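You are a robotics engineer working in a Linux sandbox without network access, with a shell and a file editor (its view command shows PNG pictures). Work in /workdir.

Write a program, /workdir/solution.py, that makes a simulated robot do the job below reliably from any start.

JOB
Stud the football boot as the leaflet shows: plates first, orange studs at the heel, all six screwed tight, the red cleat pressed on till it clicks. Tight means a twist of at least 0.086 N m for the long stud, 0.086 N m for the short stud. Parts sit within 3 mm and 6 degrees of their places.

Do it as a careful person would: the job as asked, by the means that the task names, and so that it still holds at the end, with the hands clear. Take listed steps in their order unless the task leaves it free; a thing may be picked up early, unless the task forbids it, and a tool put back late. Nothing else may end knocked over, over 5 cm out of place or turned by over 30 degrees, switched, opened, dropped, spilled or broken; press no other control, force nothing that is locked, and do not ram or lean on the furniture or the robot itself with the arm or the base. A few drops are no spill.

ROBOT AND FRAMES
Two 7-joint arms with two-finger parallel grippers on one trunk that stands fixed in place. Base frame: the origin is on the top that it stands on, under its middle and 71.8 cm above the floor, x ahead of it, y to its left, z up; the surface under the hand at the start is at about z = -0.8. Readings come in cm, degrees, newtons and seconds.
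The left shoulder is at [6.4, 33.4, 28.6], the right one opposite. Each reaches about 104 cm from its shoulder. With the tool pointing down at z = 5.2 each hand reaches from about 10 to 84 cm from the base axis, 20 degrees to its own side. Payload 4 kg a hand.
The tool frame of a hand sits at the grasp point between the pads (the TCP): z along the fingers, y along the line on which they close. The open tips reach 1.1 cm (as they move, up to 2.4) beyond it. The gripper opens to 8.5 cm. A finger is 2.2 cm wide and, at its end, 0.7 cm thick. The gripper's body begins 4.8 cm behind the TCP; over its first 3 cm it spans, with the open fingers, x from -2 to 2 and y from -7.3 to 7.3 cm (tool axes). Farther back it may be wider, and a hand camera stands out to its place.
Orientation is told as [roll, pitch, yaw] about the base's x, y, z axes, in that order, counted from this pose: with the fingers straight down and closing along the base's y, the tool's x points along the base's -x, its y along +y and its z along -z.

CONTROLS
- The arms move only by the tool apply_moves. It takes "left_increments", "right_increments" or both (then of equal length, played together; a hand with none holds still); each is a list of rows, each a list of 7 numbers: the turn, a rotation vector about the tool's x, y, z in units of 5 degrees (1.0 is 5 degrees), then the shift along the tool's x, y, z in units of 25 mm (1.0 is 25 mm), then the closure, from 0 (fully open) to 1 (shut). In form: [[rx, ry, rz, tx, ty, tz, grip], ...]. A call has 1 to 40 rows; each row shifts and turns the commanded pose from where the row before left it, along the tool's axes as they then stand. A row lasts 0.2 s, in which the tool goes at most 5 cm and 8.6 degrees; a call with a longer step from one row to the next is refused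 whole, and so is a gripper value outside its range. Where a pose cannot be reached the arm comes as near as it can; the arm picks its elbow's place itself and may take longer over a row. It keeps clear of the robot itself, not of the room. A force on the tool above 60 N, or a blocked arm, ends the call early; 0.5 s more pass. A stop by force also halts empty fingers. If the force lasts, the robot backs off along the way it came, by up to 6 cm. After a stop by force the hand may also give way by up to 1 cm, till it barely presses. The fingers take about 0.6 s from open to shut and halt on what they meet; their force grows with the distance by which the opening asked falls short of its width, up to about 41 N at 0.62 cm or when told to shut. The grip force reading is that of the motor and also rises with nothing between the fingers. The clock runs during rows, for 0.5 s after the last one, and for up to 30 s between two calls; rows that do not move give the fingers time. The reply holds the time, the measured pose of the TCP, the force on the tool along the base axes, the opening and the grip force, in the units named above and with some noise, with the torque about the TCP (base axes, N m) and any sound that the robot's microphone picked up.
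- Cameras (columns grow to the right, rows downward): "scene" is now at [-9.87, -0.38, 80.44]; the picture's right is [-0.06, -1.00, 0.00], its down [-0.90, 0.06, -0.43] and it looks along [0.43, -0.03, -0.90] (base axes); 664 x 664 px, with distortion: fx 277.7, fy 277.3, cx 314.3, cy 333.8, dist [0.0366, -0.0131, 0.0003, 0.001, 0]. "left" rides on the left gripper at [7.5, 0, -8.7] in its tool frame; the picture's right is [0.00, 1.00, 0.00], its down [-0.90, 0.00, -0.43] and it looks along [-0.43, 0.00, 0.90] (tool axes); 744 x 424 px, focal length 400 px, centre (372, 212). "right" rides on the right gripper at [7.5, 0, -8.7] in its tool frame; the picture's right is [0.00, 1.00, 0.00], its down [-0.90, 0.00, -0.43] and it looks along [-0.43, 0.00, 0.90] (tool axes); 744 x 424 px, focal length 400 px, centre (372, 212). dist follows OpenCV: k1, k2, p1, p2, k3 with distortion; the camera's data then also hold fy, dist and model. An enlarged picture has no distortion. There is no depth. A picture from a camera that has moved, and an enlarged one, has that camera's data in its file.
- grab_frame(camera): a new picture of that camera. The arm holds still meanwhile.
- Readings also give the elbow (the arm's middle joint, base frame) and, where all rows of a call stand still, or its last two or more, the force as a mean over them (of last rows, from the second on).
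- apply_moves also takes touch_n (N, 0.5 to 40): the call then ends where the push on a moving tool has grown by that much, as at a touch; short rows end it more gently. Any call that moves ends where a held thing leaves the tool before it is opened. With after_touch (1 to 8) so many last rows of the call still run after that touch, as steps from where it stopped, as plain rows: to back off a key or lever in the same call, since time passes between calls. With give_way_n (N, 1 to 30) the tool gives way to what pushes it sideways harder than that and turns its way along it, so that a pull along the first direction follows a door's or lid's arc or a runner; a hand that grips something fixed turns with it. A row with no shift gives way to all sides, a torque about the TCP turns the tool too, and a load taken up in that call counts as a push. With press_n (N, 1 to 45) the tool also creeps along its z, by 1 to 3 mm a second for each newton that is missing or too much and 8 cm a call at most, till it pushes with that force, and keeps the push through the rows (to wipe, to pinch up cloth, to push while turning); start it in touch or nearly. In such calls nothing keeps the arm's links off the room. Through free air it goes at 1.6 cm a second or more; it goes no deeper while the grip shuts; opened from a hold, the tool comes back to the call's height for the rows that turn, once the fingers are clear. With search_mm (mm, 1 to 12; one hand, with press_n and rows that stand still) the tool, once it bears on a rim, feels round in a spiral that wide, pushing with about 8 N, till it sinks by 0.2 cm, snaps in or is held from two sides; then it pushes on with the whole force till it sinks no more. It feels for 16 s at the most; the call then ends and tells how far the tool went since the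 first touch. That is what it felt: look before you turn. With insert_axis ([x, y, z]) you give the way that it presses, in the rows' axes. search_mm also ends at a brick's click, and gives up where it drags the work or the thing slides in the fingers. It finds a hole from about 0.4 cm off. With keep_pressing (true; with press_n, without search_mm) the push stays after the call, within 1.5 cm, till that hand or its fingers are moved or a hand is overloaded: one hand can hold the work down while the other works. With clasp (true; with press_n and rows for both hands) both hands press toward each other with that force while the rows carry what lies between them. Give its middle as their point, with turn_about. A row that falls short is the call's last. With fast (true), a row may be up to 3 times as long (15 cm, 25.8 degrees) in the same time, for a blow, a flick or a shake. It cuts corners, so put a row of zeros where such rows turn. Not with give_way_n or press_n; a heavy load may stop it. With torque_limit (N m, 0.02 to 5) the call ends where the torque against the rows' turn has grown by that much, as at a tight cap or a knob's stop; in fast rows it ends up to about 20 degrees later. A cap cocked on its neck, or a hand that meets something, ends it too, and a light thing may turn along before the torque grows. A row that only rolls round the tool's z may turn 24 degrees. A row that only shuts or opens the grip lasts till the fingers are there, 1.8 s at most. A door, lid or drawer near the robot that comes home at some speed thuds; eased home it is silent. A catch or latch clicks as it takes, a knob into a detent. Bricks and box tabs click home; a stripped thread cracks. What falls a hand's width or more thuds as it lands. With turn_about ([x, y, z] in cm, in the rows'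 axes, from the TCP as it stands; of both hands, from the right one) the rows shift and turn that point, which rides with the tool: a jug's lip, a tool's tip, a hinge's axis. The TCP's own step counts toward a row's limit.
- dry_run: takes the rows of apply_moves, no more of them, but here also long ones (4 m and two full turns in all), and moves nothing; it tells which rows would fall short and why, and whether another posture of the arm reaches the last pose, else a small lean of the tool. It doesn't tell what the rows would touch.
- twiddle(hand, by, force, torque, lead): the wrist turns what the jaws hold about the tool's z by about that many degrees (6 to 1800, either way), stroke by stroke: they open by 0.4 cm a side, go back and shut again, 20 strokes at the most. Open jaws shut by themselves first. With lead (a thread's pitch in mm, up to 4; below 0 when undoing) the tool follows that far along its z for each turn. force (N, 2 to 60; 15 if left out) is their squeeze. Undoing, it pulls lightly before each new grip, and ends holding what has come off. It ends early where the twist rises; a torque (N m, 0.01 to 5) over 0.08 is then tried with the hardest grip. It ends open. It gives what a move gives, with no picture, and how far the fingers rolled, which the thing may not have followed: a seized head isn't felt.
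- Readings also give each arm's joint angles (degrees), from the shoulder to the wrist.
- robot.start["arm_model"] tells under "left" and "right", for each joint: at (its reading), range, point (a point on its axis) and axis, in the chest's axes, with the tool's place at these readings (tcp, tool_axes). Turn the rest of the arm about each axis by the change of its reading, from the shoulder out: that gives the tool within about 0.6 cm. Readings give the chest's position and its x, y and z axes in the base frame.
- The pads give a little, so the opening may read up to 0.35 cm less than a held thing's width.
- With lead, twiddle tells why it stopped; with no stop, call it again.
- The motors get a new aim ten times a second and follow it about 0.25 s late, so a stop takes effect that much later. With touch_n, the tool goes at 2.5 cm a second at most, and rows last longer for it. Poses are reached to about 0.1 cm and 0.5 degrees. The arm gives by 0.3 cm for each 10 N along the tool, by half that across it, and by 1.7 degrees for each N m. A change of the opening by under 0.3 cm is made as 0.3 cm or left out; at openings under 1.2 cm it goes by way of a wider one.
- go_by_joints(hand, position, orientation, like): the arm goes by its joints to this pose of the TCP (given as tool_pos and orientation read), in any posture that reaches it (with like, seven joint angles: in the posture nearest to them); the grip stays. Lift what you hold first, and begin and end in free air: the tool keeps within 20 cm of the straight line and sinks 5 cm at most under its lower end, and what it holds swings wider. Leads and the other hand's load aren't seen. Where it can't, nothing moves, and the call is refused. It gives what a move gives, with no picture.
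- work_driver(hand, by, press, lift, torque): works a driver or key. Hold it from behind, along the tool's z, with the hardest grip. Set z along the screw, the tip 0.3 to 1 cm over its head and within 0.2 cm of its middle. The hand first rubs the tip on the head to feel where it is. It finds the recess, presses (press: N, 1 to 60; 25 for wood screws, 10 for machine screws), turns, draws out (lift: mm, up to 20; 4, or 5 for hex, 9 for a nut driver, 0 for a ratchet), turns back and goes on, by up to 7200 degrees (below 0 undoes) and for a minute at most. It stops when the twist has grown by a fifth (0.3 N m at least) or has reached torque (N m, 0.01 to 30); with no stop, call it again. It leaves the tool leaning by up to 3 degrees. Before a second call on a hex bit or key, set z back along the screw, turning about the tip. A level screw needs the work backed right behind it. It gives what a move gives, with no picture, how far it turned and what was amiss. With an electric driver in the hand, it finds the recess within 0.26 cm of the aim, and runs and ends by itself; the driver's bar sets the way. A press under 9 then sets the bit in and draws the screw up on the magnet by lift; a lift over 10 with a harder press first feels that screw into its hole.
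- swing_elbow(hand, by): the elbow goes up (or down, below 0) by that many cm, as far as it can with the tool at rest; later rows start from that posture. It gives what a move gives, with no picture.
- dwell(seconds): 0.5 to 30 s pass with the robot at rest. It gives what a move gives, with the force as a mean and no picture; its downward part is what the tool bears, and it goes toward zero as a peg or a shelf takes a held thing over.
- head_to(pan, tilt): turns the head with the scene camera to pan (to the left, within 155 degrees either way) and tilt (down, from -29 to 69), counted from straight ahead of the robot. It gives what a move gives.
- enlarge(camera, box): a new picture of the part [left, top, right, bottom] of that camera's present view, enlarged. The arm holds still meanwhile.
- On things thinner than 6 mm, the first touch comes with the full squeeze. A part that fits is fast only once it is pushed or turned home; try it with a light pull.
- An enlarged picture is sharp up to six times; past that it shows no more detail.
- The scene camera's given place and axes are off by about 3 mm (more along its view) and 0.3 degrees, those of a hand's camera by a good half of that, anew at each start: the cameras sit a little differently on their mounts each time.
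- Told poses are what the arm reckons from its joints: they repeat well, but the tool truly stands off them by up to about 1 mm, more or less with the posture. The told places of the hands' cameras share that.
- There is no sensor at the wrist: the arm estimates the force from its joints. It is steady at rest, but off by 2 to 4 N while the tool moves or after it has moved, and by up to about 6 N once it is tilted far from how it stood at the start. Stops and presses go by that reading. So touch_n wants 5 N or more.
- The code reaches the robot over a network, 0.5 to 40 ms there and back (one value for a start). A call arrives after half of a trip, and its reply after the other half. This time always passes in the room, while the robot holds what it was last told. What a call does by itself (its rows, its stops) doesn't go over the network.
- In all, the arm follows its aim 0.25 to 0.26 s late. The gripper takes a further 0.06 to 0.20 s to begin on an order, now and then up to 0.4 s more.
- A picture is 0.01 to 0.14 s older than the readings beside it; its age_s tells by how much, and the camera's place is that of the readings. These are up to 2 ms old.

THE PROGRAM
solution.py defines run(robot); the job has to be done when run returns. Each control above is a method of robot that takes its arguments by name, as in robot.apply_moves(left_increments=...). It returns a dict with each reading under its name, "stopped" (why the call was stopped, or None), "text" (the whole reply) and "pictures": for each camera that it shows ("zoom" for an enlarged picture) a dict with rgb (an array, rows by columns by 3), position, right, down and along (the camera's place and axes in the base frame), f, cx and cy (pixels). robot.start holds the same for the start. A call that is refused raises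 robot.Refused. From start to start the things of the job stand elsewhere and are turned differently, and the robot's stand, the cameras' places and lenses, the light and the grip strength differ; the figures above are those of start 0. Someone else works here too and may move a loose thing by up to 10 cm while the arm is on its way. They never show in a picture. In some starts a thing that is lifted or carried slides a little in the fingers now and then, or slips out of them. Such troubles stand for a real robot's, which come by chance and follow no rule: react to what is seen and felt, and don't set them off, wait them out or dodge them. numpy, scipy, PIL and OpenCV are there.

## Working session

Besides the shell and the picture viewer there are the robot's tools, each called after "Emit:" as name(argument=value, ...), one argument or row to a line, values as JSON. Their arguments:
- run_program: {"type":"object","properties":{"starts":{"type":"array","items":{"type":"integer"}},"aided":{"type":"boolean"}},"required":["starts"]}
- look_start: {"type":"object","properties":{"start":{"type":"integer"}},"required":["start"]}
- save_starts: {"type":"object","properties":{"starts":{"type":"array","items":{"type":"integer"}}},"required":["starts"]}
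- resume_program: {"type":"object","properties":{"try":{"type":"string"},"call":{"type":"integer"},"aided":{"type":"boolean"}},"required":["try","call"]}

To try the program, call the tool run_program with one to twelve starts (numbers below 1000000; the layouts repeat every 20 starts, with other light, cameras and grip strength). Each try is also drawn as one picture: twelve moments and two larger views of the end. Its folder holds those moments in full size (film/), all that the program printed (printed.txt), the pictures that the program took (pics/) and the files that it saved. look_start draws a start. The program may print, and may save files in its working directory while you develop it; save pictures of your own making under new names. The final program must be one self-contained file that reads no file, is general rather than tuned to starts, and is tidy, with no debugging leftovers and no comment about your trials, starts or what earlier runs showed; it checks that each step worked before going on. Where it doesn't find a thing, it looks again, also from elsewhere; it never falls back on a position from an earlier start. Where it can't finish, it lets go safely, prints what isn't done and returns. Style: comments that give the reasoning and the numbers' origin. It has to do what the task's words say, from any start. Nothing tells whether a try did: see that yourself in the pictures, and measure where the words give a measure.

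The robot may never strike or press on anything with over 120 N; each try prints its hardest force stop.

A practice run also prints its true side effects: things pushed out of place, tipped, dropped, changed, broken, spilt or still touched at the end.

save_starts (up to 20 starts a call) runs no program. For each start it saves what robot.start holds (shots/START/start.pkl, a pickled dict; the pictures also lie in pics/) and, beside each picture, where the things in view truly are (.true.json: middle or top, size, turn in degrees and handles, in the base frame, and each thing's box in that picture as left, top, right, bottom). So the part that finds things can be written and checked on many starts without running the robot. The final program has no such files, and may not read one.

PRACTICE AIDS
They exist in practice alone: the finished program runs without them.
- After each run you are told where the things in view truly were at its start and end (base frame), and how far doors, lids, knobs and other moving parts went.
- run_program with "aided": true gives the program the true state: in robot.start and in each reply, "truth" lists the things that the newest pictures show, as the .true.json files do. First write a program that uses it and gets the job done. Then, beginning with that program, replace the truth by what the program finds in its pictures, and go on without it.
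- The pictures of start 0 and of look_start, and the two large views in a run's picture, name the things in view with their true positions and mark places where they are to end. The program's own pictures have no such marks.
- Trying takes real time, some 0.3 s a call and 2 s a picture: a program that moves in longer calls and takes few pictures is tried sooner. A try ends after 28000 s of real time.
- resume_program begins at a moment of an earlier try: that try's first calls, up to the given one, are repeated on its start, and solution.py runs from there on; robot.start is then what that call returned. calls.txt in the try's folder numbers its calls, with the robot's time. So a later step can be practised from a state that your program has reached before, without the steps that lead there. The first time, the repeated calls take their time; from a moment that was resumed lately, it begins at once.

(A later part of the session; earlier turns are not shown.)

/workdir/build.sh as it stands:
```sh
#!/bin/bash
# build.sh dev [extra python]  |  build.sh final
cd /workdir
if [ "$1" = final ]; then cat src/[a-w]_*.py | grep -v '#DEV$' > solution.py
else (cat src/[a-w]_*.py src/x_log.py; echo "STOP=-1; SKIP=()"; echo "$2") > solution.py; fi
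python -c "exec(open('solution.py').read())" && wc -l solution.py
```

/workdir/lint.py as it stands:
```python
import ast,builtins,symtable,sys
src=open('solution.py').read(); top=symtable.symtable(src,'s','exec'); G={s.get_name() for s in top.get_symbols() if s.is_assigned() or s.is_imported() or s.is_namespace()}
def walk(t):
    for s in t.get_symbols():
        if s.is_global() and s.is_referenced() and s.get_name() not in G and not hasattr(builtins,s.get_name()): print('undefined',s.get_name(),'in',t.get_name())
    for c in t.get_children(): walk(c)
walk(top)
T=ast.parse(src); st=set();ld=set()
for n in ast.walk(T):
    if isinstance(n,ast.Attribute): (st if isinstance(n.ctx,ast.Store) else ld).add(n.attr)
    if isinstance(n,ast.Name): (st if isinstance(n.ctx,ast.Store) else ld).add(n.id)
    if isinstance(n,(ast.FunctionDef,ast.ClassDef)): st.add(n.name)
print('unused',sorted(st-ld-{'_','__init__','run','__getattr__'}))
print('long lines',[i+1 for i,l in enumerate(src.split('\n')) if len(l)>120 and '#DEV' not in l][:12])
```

```bash
cd /workdir && cat src/a_base.py src/c_hand.py src/d_things.py; python lint.py
```

```text
import collections
import contextlib
import functools
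import itertools
import re

import cv2
import numpy as np
from scipy.optimize import least_squares
from scipy.spatial import ConvexHull
from scipy.spatial.transform import Rotation

UP = np.array([0.0, 0.0, 1.0])
FINGERS_DOWN = np.diag([-1.0, 1.0, -1.0])


class Trouble(Exception):
    """A step did not work; the message says which."""


# ---------------------------------------------------------------- geometry

def unit(v):
    v = np.asarray(v, float)
    return v / np.linalg.norm(v, axis=-1, keepdims=True)


def turn(axis, degrees):
    return Rotation.from_rotvec(unit(axis) * np.radians(degrees)).as_matrix()


def turn_by(vector):
    """Rotation matrix of a rotation vector in degrees."""
    return cv2.Rodrigues(np.radians(np.asarray(vector, float)))[0]


def turn_between(a, b):
    """Rotation vector (degrees, in a's axes) that takes the axes a to the axes b."""
    return np.degrees(Rotation.from_matrix(a.T @ b).as_rotvec())


def level(heading):
    return np.array([np.cos(np.radians(heading)), np.sin(np.radians(heading)), 0.0])


def heading_of(v):
    return float(np.degrees(np.arctan2(v[1], v[0])))


def wrap(angle, period=360.0):
    return (angle + period / 2) % period - period / 2


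def down(yaw):
    """Tool axes with the fingers straight down; the camera looks toward heading yaw."""
    return turn(UP, yaw) @ FINGERS_DOWN


def leaning(lean):
    """Tool axes leant about the closing line; above 0 the camera goes up."""
    return turn([0, 1, 0], lean) @ FINGERS_DOWN


def at_height(p, z):
    return np.array([p[0], p[1], z])


OVER_BOOT = 22.0    # at this TCP height the fingers, and a part in them, clear the studded sole


def above(p, z, way):
    """The point at height z on the way up from p, which runs along `way` till it is over the boot."""
    return at_height(p + max(min(z, OVER_BOOT) - p[2], 0) * way, z)


# ---------------------------------------------------------------- the arms

class Chain:
    """Kinematics of one arm, from robot.start["arm_model"]."""

    def __init__(self, model, chest):
        self.zero = np.array(model["at"], float)
        self.low, self.high = np.array(model["range"], float).T
        self.points = np.array(model["point"], float) + chest
        self.axes = unit(model["axis"])
        self.tcp = np.array(model["tcp"], float) + chest
        self.tool = np.array(model["tool_axes"], float).T

    def forward(self, q):
        """TCP, tool axes, and each joint's point and axis at the angles q."""
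        R, t = np.eye(3), np.zeros(3)
        points, axes = np.empty((7, 3)), np.empty((7, 3))
        for i in range(7):
            points[i], axes[i] = R @ self.points[i] + t, R @ self.axes[i]
            step = turn_by(axes[i] * (q[i] - self.zero[i]))
            R, t = step @ R, step @ (t - points[i]) + points[i]
        return R @ self.tcp + t, R @ self.tool, points, axes

    def solve(self, p, R, seed, swivel=0.0):
        """Angles that reach the pose with the third joint at swivel, or None.

        With the third joint at 0 the elbow stands straight above the line from
        shoulder to wrist, well clear of the head's pole and of the table.
        """
        q = np.array(seed, float)
        q[2] = swivel
        free = [0, 1, 3, 4, 5, 6]
        for _ in range(60):
            tcp, tool, points, axes = self.forward(q)
            miss = np.r_[(p - tcp) / 30, cv2.Rodrigues(R @ tool.T)[0].ravel()]
            if np.abs(miss).max() < 1e-3:
                return wrap(q if q[5] > 0 else q * [1, 1, 1, 1, 1, -1, 1] + [0, 0, 0, 0, 180, 0, 180])
            J = np.vstack([np.cross(axes, tcp - points).T / 30, axes.T])[:, free]
            step = np.degrees(np.linalg.solve(J.T @ J + 1e-4 * np.eye(6), J.T @ miss))
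            q[free] += step * min(1.0, 25 / np.abs(step).max())
        return None

    def slack(self, q):
        """Degrees to the nearest joint limit."""
        return float(min((q - self.low).min(), (self.high - q).min()))

    def posture(self, p, R):
        """An elbow-up posture for the pose with room to the joint limits, or None.

        The wrist always bends the same way, so that rows lead from any such posture to any other.
        """
        wrist = p - R[:, 2] * np.linalg.norm(self.tcp - self.points[5])
        base = heading_of(wrist - self.points[0]) * self.axes[0][2]
        best, best_worth = None, -np.inf
        seed = [base, 15, 0, 110, 10, 55, 0]
        for swivel in (0, 20, -20, 40, -40):
            q = self.solve(p, R, seed, swivel)
            if q is None:
                continue
            if swivel == 0:
                seed = q
            worth = min(self.slack(q), 8) - abs(swivel) / 10
            if self.slack(q) > 1 and q[5] > 8 and worth > best_worth:
                best, best_worth = q, worth
            if best_worth > 6:
                break
        return best

    def lifted(self, q, p, R, z, way):
        """The posture that q at the pose turns into as the tool rises to z, or None."""
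        for height in np.linspace(p[2], z, int(abs(z - p[2]) / 8) + 2)[1:]:
            before, q = q, None if q is None else self.solve(above(p, height, way), R, q, q[2])
            if q is None or self.slack(q) < 1 or np.abs(q - before).max() > 50:
                return None
        return q


# ---------------------------------------------------------------- a hand

WIDE_OPEN = 8.5
TIP = 2.45      # the finger tips touch this far beyond the TCP at openings under 3 cm
CRUISE = 33.0   # at this TCP height the tips clear the leaflet, which is 26.5 cm tall
ALOFT = 48.0    # and at this one the lamp too
CAMERA = np.array([7.5, 0, -8.7])


def finger_solids(opening):
    """Pads, their backing and the linkage in the tool's frame, as the cameras show them."""
    h = opening / 2
    pad = np.vstack([box([-x, x], [h, h + 0.7], [z])
                     for x, z in ((0.8, TIP), (1.02, TIP - 0.1), (1.1, TIP - 0.3), (1.1, -1.2))])
    backing = box([-1.1, 1.1], [h, h + 1.4], [1.3, -1.2])
    linkage = np.vstack([box([-1.9, 1.9], [h, h + 2.7], [-1.2]), box([-2, 2], [0, 7], [-6.3, -8.2])])
    return [solid * [1, side, 1] for solid in (pad, backing, linkage) for side in (-1, 1)]


@functools.lru_cache(maxsize=None)
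def hand_points(opening):
    """Points all over the hand, up to the wrist; the bulky pieces are taken 0.5 cm larger."""
    pieces = finger_solids(opening) + [
        lathe([(4.2, -7.5), (4.2, -13)], 12), lathe([(5.2, -13), (6.5, -37)], 12),
        box([-5.7, 0], [-2.5, 2.5], [-8.4, -13]),       # the camera's clamp
        box([0, 11], [-3, 3], [-7.5, -12]),             # the camera
        box([0, 8.7], [-5, 5], [-13.3, -17.5])]         # the arm's own camera housing
    return np.vstack([surface_points(solid, spacing)
                      for solid, spacing in zip(pieces, [0.6] * 2 + [1.0] * 2 + [2.5] * 7)])


class Hand:
    """An arm with its gripper and camera.

    p and R are the measured pose; aim_p and aim_R the commanded one, from which rows go on.
    way is the tool's step for each cm that it rises: straight up, unless it has reached in at a slant.
    """

    def __init__(self, robot, name):
        self.robot, self.name = robot, name
        self.chain = Chain(robot.start["arm_model"][name], np.array(robot.start["chest position"]))
        self.foot = at_height(self.chain.points[0], 0)
        self.mount, self.white = np.zeros(6), np.ones(3)
        self.sole = None        # the sole's height as this arm reckons it
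        self.clicked = False
        self.read(robot.start)
        self.aim_p, self.aim_R, self.opening, self.way = self.p, self.R, WIDE_OPEN, UP

    def read(self, reply):
        def reading(key):
            return np.array(reply[f"{self.name}_{key}"], float)

        self.p, self.q = reading("tool_pos"), reading("joint angles")
        self.R = Rotation.from_euler("xyz", reading("orientation"), True).as_matrix() @ FINGERS_DOWN
        self.gap, self.squeeze = float(reading("finger_gap")), float(reading("gripper_force"))
        self.force = reading("force")
        self.clicked |= bool(re.search("heard.*(snap|click)", reply["text"]))

    def call(self, control, **arguments):
        """Use one of the robot's controls. Tells why it stopped early, if it did."""
        try:
            reply = control(**arguments)
        except self.robot.Refused:
            self.aim_p, self.aim_R = self.p, self.R
            raise
        self.read(reply)
        if reply["stopped"]:
            self.aim_p, self.aim_R = self.p, self.R
        return reply["stopped"]

    def bearing(self, p):
        return heading_of(p - self.foot)

    def easy_yaw(self, p, near=None):
        """The yaw at p with the last joint in mid-range, or the nearest to it of near and its opposite."""
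        middle = self.bearing(p) + 180
        return middle if near is None else middle + wrap(near - middle, 180)

    def reach(self, p):
        return np.linalg.norm((p - self.foot)[:2])

    def play(self, poses, **options):
        """Go through (place, axes, opening) poses, one to a row.

        The arm takes a row's shift in whole tenths of a millimetre; what is left over goes into the next row.
        """
        for first in range(0, len(poses), 40):
            rows = []
            for p, R, opening in poses[first:first + 40]:
                turning, shift = np.round(turn_between(self.aim_R, R), 1), np.round((p - self.aim_p) @ self.aim_R, 2)
                rows.append(np.r_[turning / 5, shift / 2.5, np.clip(1 - opening / WIDE_OPEN, 0, 1)].tolist())
                self.aim_p, self.aim_R = self.aim_p + self.aim_R @ shift, self.aim_R @ turn_by(turning)
                self.opening = opening
            stopped = self.call(self.robot.apply_moves, **{self.name + "_increments": rows}, **options)
            if stopped:
                return stopped
        return None

    def move(self, p, R=None, step=3.0, opening=None, **options):
        """Go along a straight line. 8 degrees a row stay under the limit of 8.6.

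        Something leaving the fingers stops the call but not the move; their opening tells of it.
        """
        R, opening = self.aim_R if R is None else R, self.opening if opening is None else opening
        for _ in range(2):
            whole = turn_between(self.aim_R, R)
            count = int(max(np.linalg.norm(p - self.aim_p) / step, np.linalg.norm(whole) / 8)) + 1
            stopped = self.play([(self.aim_p + (p - self.aim_p) * s, self.aim_R @ turn_by(whole * s), opening)
                                 for s in np.r_[np.arange(1, count + 1) / count, 1]], **options)
            if not stopped or "left the tool" not in stopped:
                break
        return stopped

    def rise(self, by, step=3.0):
        self.move(self.aim_p + by * self.way, step=step)

    def settle(self, p, R):
        """Come down to a pose exactly.

        The joints' friction leaves a miss of a millimetre or so, half of it by chance and half by the way
        that the tool last went. So its mean is taken out over some steps that all go down.
        """
        offset = np.zeros(3)
        for height, gain in ((1.1, 0.7), (0.75, 0.4), (0.45, 0.3), (0.2, 0.25), (0, 0)):
            self.move(p + height * self.way + offset, R, step=1.0)
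            offset += gain * np.clip(p + height * self.way - self.p, -0.5, 0.5)

    def trim(self):
        """Draw the reckoned aim toward the measured pose, so that no error adds up over the job.

        Up to 0.25 cm and 0.7 degrees may be mere friction, and count for less.
        """
        miss, askew = self.p - self.aim_p, turn_between(self.aim_R, self.R)
        self.aim_p = self.aim_p + miss * (0.3 if np.linalg.norm(miss) < 0.25 else 1)
        self.aim_R = self.aim_R @ turn_by(askew * (0.3 if np.linalg.norm(askew) < 0.7 else 1))

    def set_jaws(self, opening):
        self.move(self.aim_p, opening=opening)

    def holds(self, width):
        return abs(self.gap - width) < 0.3

    def is_empty(self):
        """Whether the jaws, told to shut, have nothing at all between them."""
        return self.gap < 0.15

    def feel(self, depth, step=0.05):
        """Go down by up to depth cm (up, below 0); True if something stops the tool on the way.

        The force reading lags, so only slow rows end gently. It also jumps by some newtons when
        the joints turn round, so a stop counts as a touch only when a second push gets no farther.
        """
        goal, R, left = self.aim_p - depth * self.way, self.aim_R, np.inf
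        for force in (5, 5, 6, 7, 7, 8):
            stopped = self.move(goal, R, step, touch_n=force)
            if not stopped:
                return False
            if "row's line" in stopped:
                self.aim_p, self.aim_R = goal + (self.p[2] - goal[2]) * self.way, R
            before, left, step = left, (self.p[2] - goal[2]) * np.sign(depth), 0.05
            if before - left < 0.04:
                break
        return True

    def is_caught(self):
        """Whether the held part resists a gentle push along the closing line, as it does on its post."""
        here = self.aim_p
        return any(self.move(here + way * self.aim_R[:, 1], step=0.05, touch_n=6) for way in (0.45, -0.45, 0))

    def press(self, force):
        """Push straight down with that force, then ease off."""
        self.play([(self.aim_p, self.aim_R, self.opening)] * 10, press_n=force, insert_axis=(-self.aim_R[2]).tolist())
        self.aim_p, self.aim_R = self.p, self.R

    def route(self, start, p, R, goal):
        """The poses that an even run of the joints to goal would pass, but without its sag."""
        ends = [(place - tcp, turn_between(tool, axes)) for place, axes, (tcp, tool, _, _)
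                in ((start, self.aim_R, self.chain.forward(self.q)), (p, R, self.chain.forward(goal)))]

        def pose(s):
            tcp, tool, _, _ = self.chain.forward(self.q + s * (goal - self.q))
            shift, turning = np.average(ends, 0, (1 - s, s))
            return at_height(tcp + shift, start[2] + s * (p[2] - start[2])), tool @ turn_by(turning), self.opening

        tenths = [pose(s) for s in np.linspace(0, 1, 11)]
        rows = 10 * max(max(np.linalg.norm(b[0] - a[0]) / 4, np.linalg.norm(turn_between(a[1], b[1])) / 7.5)
                        for a, b in zip(tenths, tenths[1:]))
        # Where a joint has to go faster than 9 degrees a row, the arm helps out by swinging its elbow.
        count = int(max(rows, np.abs(goal - self.q).max() / 9)) + 1
        # The last two rows stand still: a picture is older than its pose, so the arm must be at rest by then.
        return [pose(s) for s in np.r_[np.arange(1, count + 1) / count, 1, 1]]

    def by_joints(self, p, R, goal):
        """Change the arm's posture; the tool may sink by 5 cm on the way, so it goes higher first."""
        self.rise(max(CRUISE + 5 - self.aim_p[2], 0))
        p = at_height(p, max(p[2], CRUISE + 5))
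        angles = Rotation.from_matrix(R @ FINGERS_DOWN).as_euler("xyz", True)
        with contextlib.suppress(self.robot.Refused):
            if not self.call(self.robot.go_by_joints, hand=self.name, position=p.tolist(),
                             orientation=angles.tolist(), like=goal.tolist()):
                self.aim_p, self.aim_R = p, R

    def raise_elbow(self):
        """Rolling the tool makes the elbow creep sideways; swing it back to the top."""
        joints = self.chain.forward(self.q)[2]
        if abs((joints[3] - self.foot) @ level(self.bearing(joints[5]) + 90)) > 6:
            with contextlib.suppress(self.robot.Refused):
                self.call(self.robot.swing_elbow, hand=self.name, by=15)

    def travel(self, p, R, goal):
        """Rise to the height of p, then go across to it through free air, into the posture goal."""
        if goal is None:
            raise Trouble(f"the {self.name} hand cannot reach {np.round(p, 1)}")
        if self.way is not UP:
            self.rise(max(min(p[2], OVER_BOOT) - self.aim_p[2], 0))
        self.way, stuck = UP, False
        for _ in range(3):
            if p[2] - self.aim_p[2] > 0.5:
                self.rise(p[2] - self.aim_p[2])
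            self.raise_elbow()
            if stuck or abs(goal[2] - self.q[2]) > 80 or goal[5] * self.q[5] < 0:
                self.by_joints(p, R, goal)
            stopped = self.play(self.route(self.aim_p, p, R, goal))
            if np.linalg.norm(self.p - p) < 1 and np.linalg.norm(turn_between(self.R, R)) < 3:
                return self.trim()
            self.aim_p, self.aim_R, stuck = self.p, self.R, not stopped
        raise Trouble(f"the {self.name} hand did not get to {np.round(p, 1)}")

    def park(self):
        """Wait at the arm's own side, clear of the other arm and of the head camera's view."""
        side = np.sign(self.foot[1])
        place = self.foot + 42 * level(45 * side) + ALOFT * UP
        if np.linalg.norm(self.aim_p - place) > 1:
            R = down(self.easy_yaw(place))
            self.travel(place, R, self.chain.posture(place, R))

    def look(self, at=None, across=None):
        """A picture from the hand's camera, enlarged to show `across` cm around the point `at`."""
        if at is None:
            picture = self.robot.grab_frame(camera=self.name)["pictures"][self.name]
        else:
            # The camera's place, axes, focal length and picture size are those of the robot's data.
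            x, y, z = self.R.T @ (at - self.p) - CAMERA
            depth = 0.903 * z - 0.43 * x
            middle = 400 * np.array([y, -0.903 * x - 0.43 * z]) / depth + [372, 212]
            half = np.array([372, 212]) * np.clip(400 * across / depth / 424, 1 / 6, 0.95)
            middle = np.clip(middle, half, [744, 424] - half)
            window = np.round(np.r_[middle - half, middle + half]).astype(int).tolist()
            picture = self.robot.enlarge(camera=self.name, box=window)["pictures"]["zoom"]
        view = View(picture, self.mount, self.white)
        # Wide open, the fingers draw back by 1.3 cm.
        back = 1.3 * (self.gap / WIDE_OPEN) ** 3 * self.R[:, 2]
        view.paint(view.free, placed(finger_solids(self.gap), self.R, self.p - back), 0, 0.1 * view.scale(self.p))
        return view


def looking_at(point, yaw, z):
    """Pose at height z from which the camera, 25.5 degrees off the fingers, has the point in its middle."""
    R = down(yaw)
    eye = point + (z - CAMERA[2] - point[2]) * (UP - 0.477 * level(yaw))
    return eye - R @ CAMERA, R


# ---------------------------------------------------------------- the things, measured in cm

def slab(outline, bottom, top):
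    """Corners of a flat solid from the (x, half width) pairs of its outline."""
    return np.array([[x, side * y, z] for x, y in outline for side in (-1, 1) for z in (bottom, top)])


def placed(solids, R, t):
    return [solid @ R.T + t for solid in solids]


# The boot's frame has its origin on the sole at the cleat's peg, and x toward the toe.
SOLE_HEIGHT = 14.93
SEAT = 0.12     # plates and cleat sit this much above the bare sole
POST_HEIGHT = 1.1
PEG_HEIGHT = 0.6
PLATE_THICKNESS = 0.3
PITCH = 0.08    # of the studs' M5 thread
THREAD = 0.5    # a stud slips over its post till it is this far above the plate; the rest is thread
BEAD = 0.15     # the cleat slips over its peg till it is this far above the sole; the rest needs a push
RIB_HEIGHT = 1.1
SOLE = Shape([
    slab([(-10.54, 1.19), (-9.84, 2.48), (-9.4, 2.73), (-7.3, 3.07), (-1.72, 2.48), (0, 1)], -0.05, 0),
    slab([(-3, 1), (-1.72, 2.48), (3.13, 3.88), (6.15, 3.86), (11.1, 3.06), (12.72, 1.27)], -0.05, 0),
    slab([(-11.2, 0.5), (-10.5, 1.9), (-9, 2.8), (-6, 3), (0, 2.95)], -1.1, -0.5),
    slab([(-1, 2.8), (5, 4.35), (8, 4.55), (10.5, 4.1), (12.5, 2.8), (13.7, 0.9)], -1.1, -0.5),
], spacing=0.4)
POST = lathe([(0.25, 0), (0.25, POST_HEIGHT - 0.1), (0.15, POST_HEIGHT)], 16)
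PEG = lathe([(0.4, PEG_HEIGHT - 0.14), (0.4, PEG_HEIGHT - 0.09), (0.3, PEG_HEIGHT)], 16)
# Under the sole: the upper, the stand's column and its base.
BOOT_BODY = [np.vstack([slab([(-11.2, 1.5), (-9, 3), (5, 4.5), (10.5, 4.3), (13.7, 1.8)], -3.5, -0.1),
                        slab([(-10, 2.5), (0, 2.5)], -9, -8)]),
             lathe([(2.9, -SOLE_HEIGHT), (2.9, -8)], 12) + [-6, 0, 0],
             box([-9, 11], [-6, 6], [-SOLE_HEIGHT, 1.2 - SOLE_HEIGHT])]
# An A3 sheet that leans back by 29 degrees; the origin is the middle of its foot.
LEAFLET = Shape([[[x, y, z] for x, z in ((0, 0), (14.8, 26.4), (14.9, 26.3)) for y in (-21, 21)]],
                spacing=1.0)
LEAFLET_PRINT = np.array([[x, y, z] for x, z in ((1.1, 2), (14.8, 26.4)) for y in (-21, 21)])
LEAFLET_BODY = np.vstack([LEAFLET.corners, box([19.3], [-21, 21], [0])])
BOARD_HEIGHT = 0.8
BLOCK_HEIGHT = 1.2      # the plates lie ready on blocks on their board
BLOCKS = [box([-1.65, 1.65], [-0.85, 0.85], [0, BLOCK_HEIGHT - 0.05]) + [x, y, BOARD_HEIGHT]
          for x, y in ((0, 4), (-5, -4), (5, -4))]
STUD_BOARD = Shape([box([-10, 10], [-9.5, 9.5], [0, BOARD_HEIGHT])], spacing=0.6)
PLATE_BOARD = Shape([box([-10, 10], [-7.5, 7.5], [0, BOARD_HEIGHT])], spacing=0.6)


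# Spun by `spin` from closing along a part's y, the jaws find it `width` wide between the heights in `band`.
Grip = collections.namedtuple("Grip", "spin width band")


class Kind:
    """A sort of part. Its frame has the origin under its middle.

    colour picks its pixels, see View.coloured; the limits lie halfway between the parts'
    colours and those of wood and table. rests gives the tilts at which it can lie, and for each
    how far off it may be let go: well short of where its middle would tip over an edge.
    """

    spins = range(0, 360, 15)       # the turns about its axis that leave it the same to the jaws

    def __init__(self, name, colour, shape, grips, rests):
        self.name, self.colour, self.shape, self.grips, self.rests = name, colour, shape, grips, rests
        self.height = shape.corners[:, 2].max()
        self.radius = np.linalg.norm(shape.corners[:, :2], axis=1).max()


class Plate(Kind):
    """A plate with holes at y = +-half and a rib between them; it belongs at x on the sole."""

    spins = 0, 180

    def __init__(self, name, colour, x, half):
        self.x, self.half = x, half
        solids = [box([-1.3, 1.3], [-half - 1, half + 1], [0, PLATE_THICKNESS]),
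                  box([-1.3, 1.3], [-0.37, 0.37], [PLATE_THICKNESS, RIB_HEIGHT])]
        holes = [(np.array([0, y, z]), 0.33, up) for y in (-half, half) for z, up in ((0, -1), (PLATE_THICKNESS, 1))]
        grips = Grip(0, 0.8, (PLATE_THICKNESS, RIB_HEIGHT)), Grip(90, 2.6, (0, RIB_HEIGHT))
        super().__init__(name, colour, Shape(solids, holes), grips, {0: 70, 180: 15})


class Stud(Kind):
    """A coloured hexagon with rounded corners under a bare metal cone."""

    def __init__(self, name, colour, collar, height):
        ring = [min(0.9, 0.83 / np.cos(np.radians(wrap(a, 60)))) * level(a)
                for corner in range(30, 360, 60) for a in (corner - 8, corner, corner + 8)]
        solids = [np.vstack([ring, ring + collar * UP]), lathe([(0.8, collar), (0.53, height)])]
        shape = Shape(solids, [(np.zeros(3), 0.3, -1)], spacing=0.1)
        super().__init__(name, colour, shape, [Grip(0, 1.7, (0, collar))], {0: 30, 90: 10, 115: 20})


class Lump(Kind):
    """A part just as it lies, to be pinched from any side and moved to where there is more room."""

    spins = 0, 180

    def __init__(self, kind, solids):
        shape = Shape(solids)
        band = tuple(shape.corners[:, 2].max() * np.array([0.25, 0.75]))
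        grips = [Grip(spin, round(2 * np.abs(shape.corners @ level(spin + 90)).max(), 1), band)
                 for spin in range(0, 180, 15)]
        super().__init__(kind.name, kind.colour, shape, [grip for grip in grips if grip.width < 4], {0: 10})


GREEN = Plate("green plate", lambda u, v, grey: (u < -0.22) & (v > 0) & (v < -1.1 * u), 10.0, 2.1)
BLUE = Plate("blue plate", lambda u, v, grey: (u < -0.1) & (v < -0.15), 4.4, 2.7)
BLACK = Plate("black plate", lambda u, v, grey: (abs(u) < 0.09) & (abs(v) < 0.13) & (grey < 135), -7.6, 1.95)
CLEAT = Kind("red cleat",
             lambda u, v, grey: (u > np.minimum(0.6, 0.95 - grey / 250)) & (v > -0.03) & (v < 0.7 * u - 0.05),
             Shape([lathe([(1.1, 0), (1.1, 0.85), (0.55, 1.6)], 32)], [(np.zeros(3), 0.42, -1)]),
             [Grip(0, 2.2, (0, 0.85))], {0: 45, 126: 7})
LONG = Stud("long stud", lambda u, v, grey: (v > 0.5) & (u > 0.2 + 0.14 * v) & (u < 0.45 + 0.3 * v), 1.2, 2.0)
SHORT = Stud("short stud", lambda u, v, grey: (v > 0.38 + u) & (u > 0) & (u < 0.17 + 0.15 * v), 0.84, 1.5)
unused []
long lines [1289, 1602, 2235, 2238, 2241, 2252, 2256, 2258, 2268, 2295, 2310, 2314]
```

```bash
cd /workdir && cat src/x_log.py; cat t63.py; cat t61.py; ./build.sh dev ""
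```

```text
import pickle, time, traceback
np.set_printoptions(precision=2,suppress=True,linewidth=250)
LOG=[]; TAG=['']; NOTES=[]; CALLS=[]; NOW=[0,0]
def note(*a):
    NOTES.append('%d %.0fs '%tuple(NOW)+' '.join(str(round(float(x),2)) if isinstance(x,(float,np.floating)) else ' '.join(str(x).replace('np.float64','').replace('array','').split()) for x in a))
class Spy:
    """Records pictures with poses for offline work."""
    def __init__(s,robot): s._r=robot; s.start=robot.start; s.Refused=robot.Refused; s.last=robot.start; s.truth=robot.start.get('truth'); s.n=0
    def near(s,p):
        if not s.truth: return ''
        t=min(s.truth,key=lambda t:np.linalg.norm(t['centre']-p)); return '%s %s y%s t%s'%(t['name'][:5],t['centre'],t.get('yaw'),t.get('tilt'))
    def __getattr__(s,name):
        f=getattr(s._r,name)
        def g(**kw):
            try: r=f(**kw)
            except s.Refused as e:
                note('REFUSED',name,e); raise
            s.n+=1
            if r.get('truth'): s.truth=r['truth']
            if name in('grab_frame','enlarge'):
                pic=dict(list(r['pictures'].values())[0]); pic['rgb']=cv2.imencode('.png',np.asarray(pic['rgb']))[1]
                LOG.append(dict(tag=TAG[0],n=s.n,cam=kw['camera'],pic=pic,truth=r.get('truth'),read={k:v for k,v in s.last.items() if k.startswith(('left','right','clock'))}))
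                CALLS.append('%d %s %s %s'%(s.n,name,kw['camera'],TAG[0]))
            else:
                s.last=r; h=kw.get('hand') or ('left' if 'left_increments' in kw else 'right')
                extra=[l[:330] for l in r['text'].split('\n') if not l.startswith(('left_','right_','chest','head','clock')) and 'joints allow' not in l]
                extra=['touch' if "as much as was asked" in l else l for l in extra if 'stops so far' not in l]
                CALLS.append(' '.join(map(str,[s.n,r['clock'],name[:5],h[0],len(kw.get(h+'_increments',[])),{k:v for k,v in kw.items() if k.endswith(('_n','_mm'))} or '',r[h+'_tool_pos'],r[h+'_orientation'],'F',r[h+'_force'],'T',r[h+'_wrist_torque'][2],'g',r[h+'_finger_gap'],r[h+'_gripper_force'],'q',np.round(r[h+'_joint angles']).astype(int).tolist(),s.near(np.array(r[h+'_tool_pos'])-[0,0,2]),extra or ''])).replace(', ',','))
                if [e for e in extra if e!='touch']: NOW[0]=s.n; note('TEXT',extra)
            NOW[:]=s.n,s.last['clock']
            return r
        return g
_run=run
STATES={}; STATE=None
SH=[SOLE,LEAFLET,STUD_BOARD,PLATE_BOARD]
def save_state(J):
    sc=J.scene
    STATES[J.robot.n]=pickle.dumps(dict(n=J.robot.n,hands=[{k:getattr(h,k) for k in('mount','white','aim_p','aim_R','opening','sole')} for h in J.hands],
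      scene={k:getattr(sc,k) for k in('table','mount','white')},places={SH.index(k):v for k,v in sc.places.items()},
      sites=[{k:getattr(s,k) for k in('filled','fast','done','turned','tries')} for s in sc.sites]))
_prep=Job.prepare
def prep(J):
    if not STATE: return _prep(J)
    import base64
    d=pickle.loads(base64.b64decode(STATE)); J.robot.n=d['n']
    for h,v in zip(J.hands,d['hands']): vars(h).update(v)
    for h,v in zip(J.scene.sites,d['sites']): vars(h).update(v)
    vars(J.scene).update(d['scene']); J.scene.places={SH[k]:v for k,v in d['places'].items()}
Job.prepare=prep
def saving(f):
    def g(J,*a):
        save_state(J); note('STATE',f.__name__); return f(J,*a)
    return g
Job.fit=saving(Job.fit); Job.is_on=saving(Job.is_on)
def run(robot):
    robot=Spy(robot); t0=time.time()
    try: _run(robot)
    except Exception: print('\n'.join(l for l in traceback.format_exc().split('\n') if '^^' not in l)[-450:])
    st={k:v for k,v in robot.start.items() if k!='pictures'}
    pickle.dump(dict(start=st,log=LOG),open('log.pkl','wb'))
    pickle.dump(STATES,open('states.pkl','wb'))
    open('notes.txt','w').write('\n'.join(NOTES)+'\n'); open('trace.txt','w').write('\n'.join(CALLS)+'\n')
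    print('clock',robot.last['clock'],'real',round(time.time()-t0),'cpu',round(time.process_time()))
import re,glob,sys,numpy as np,collections
G=collections.defaultdict(list)
for r in sorted(sum((glob.glob('runs/%s_*'%a) for a in sys.argv[1:]),[])):
    T={int(l.split()[0]):l for l in open(r+'/trace.txt')}
    S=[l for l in open(r+'/notes.txt') if ' stroke ' in l or ' SITE ' in l]+['0 SITE ']; last=None; k=0
    tq=lambda n: float(re.search(r' T (\S+)',T[n])[1])
    yw=lambda n: float(re.search(r' y(\S+)',T[n])[1])
    for a in S:
        if ' SITE ' in a:
            if last:
                m=re.search(r'stroke (\d+) \[(.*?)\] (\S+) \[(.*?)\]',last); g=eval('['+m[2]+']'); n=int(last.split()[0])
                if g[-1]-min(g)>0.065:
                    G[name].append([tq(n-2)-tq(n+1),tq(n-1)-tq(n+1),tq(n)-tq(n+1),float(m[3]),(yw(n-2)-yw(n-1)+180)%360-180,(yw(n-1)-yw(n)+180)%360-180,(yw(n)-yw(n+1)+180)%360-180])
            last=None; name='long' if 'long' in a else 'blue' if 'blue' in a else 'green'; continue
        last=a
for k,v in G.items(): print(k,len(v),np.round(np.mean(v,0),3),np.round(np.std(v,0),3))
import re,glob,sys,numpy as np
for r in sorted(glob.glob('runs/034_*')+glob.glob('runs/028_*')):
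    T={int(l.split()[0]):l for l in open(r+'/trace.txt')}
    S=[l for l in open(r+'/notes.txt') if ' stroke ' in l or ' SITE ' in l]+['0 SITE ']; rows=[]; k=0
    for a in S:
        if ' SITE ' in a:
            if rows:
                k+=1
                if k>=5:
                    tot=rows[0][0]; out=[]
                    for p,q in zip(rows,rows[1:]):
                        cmd=q[0]-p[0]; d=(p[1]-q[1]-cmd+180)%360-180+cmd; tot+=d; out.append((tot,q))
                    n=rows[-1][4]; t=T[n].split()
                    print(r[5:],k,t[3],rows[-1][5],' | '.join('%d %s %.2f,%.2f'%(t_,''.join(str(int(round((g-1.6)/0.033))) for g in q[2]),*q[3][:2]) for t_,q in out[-4:]))
            rows=[]; continue
        m=re.search(r'stroke (\d+) \[(.*?)\] (\S+) \[(.*?)\].* (\[.*?\]) y(\S+)',a)
        rows.append((int(m[1]),float(m[6]),eval('['+m[2]+']'),np.array(m[4].split(),float),int(a.split()[0]),m[5].replace(' ','')))
2295 solution.py
```

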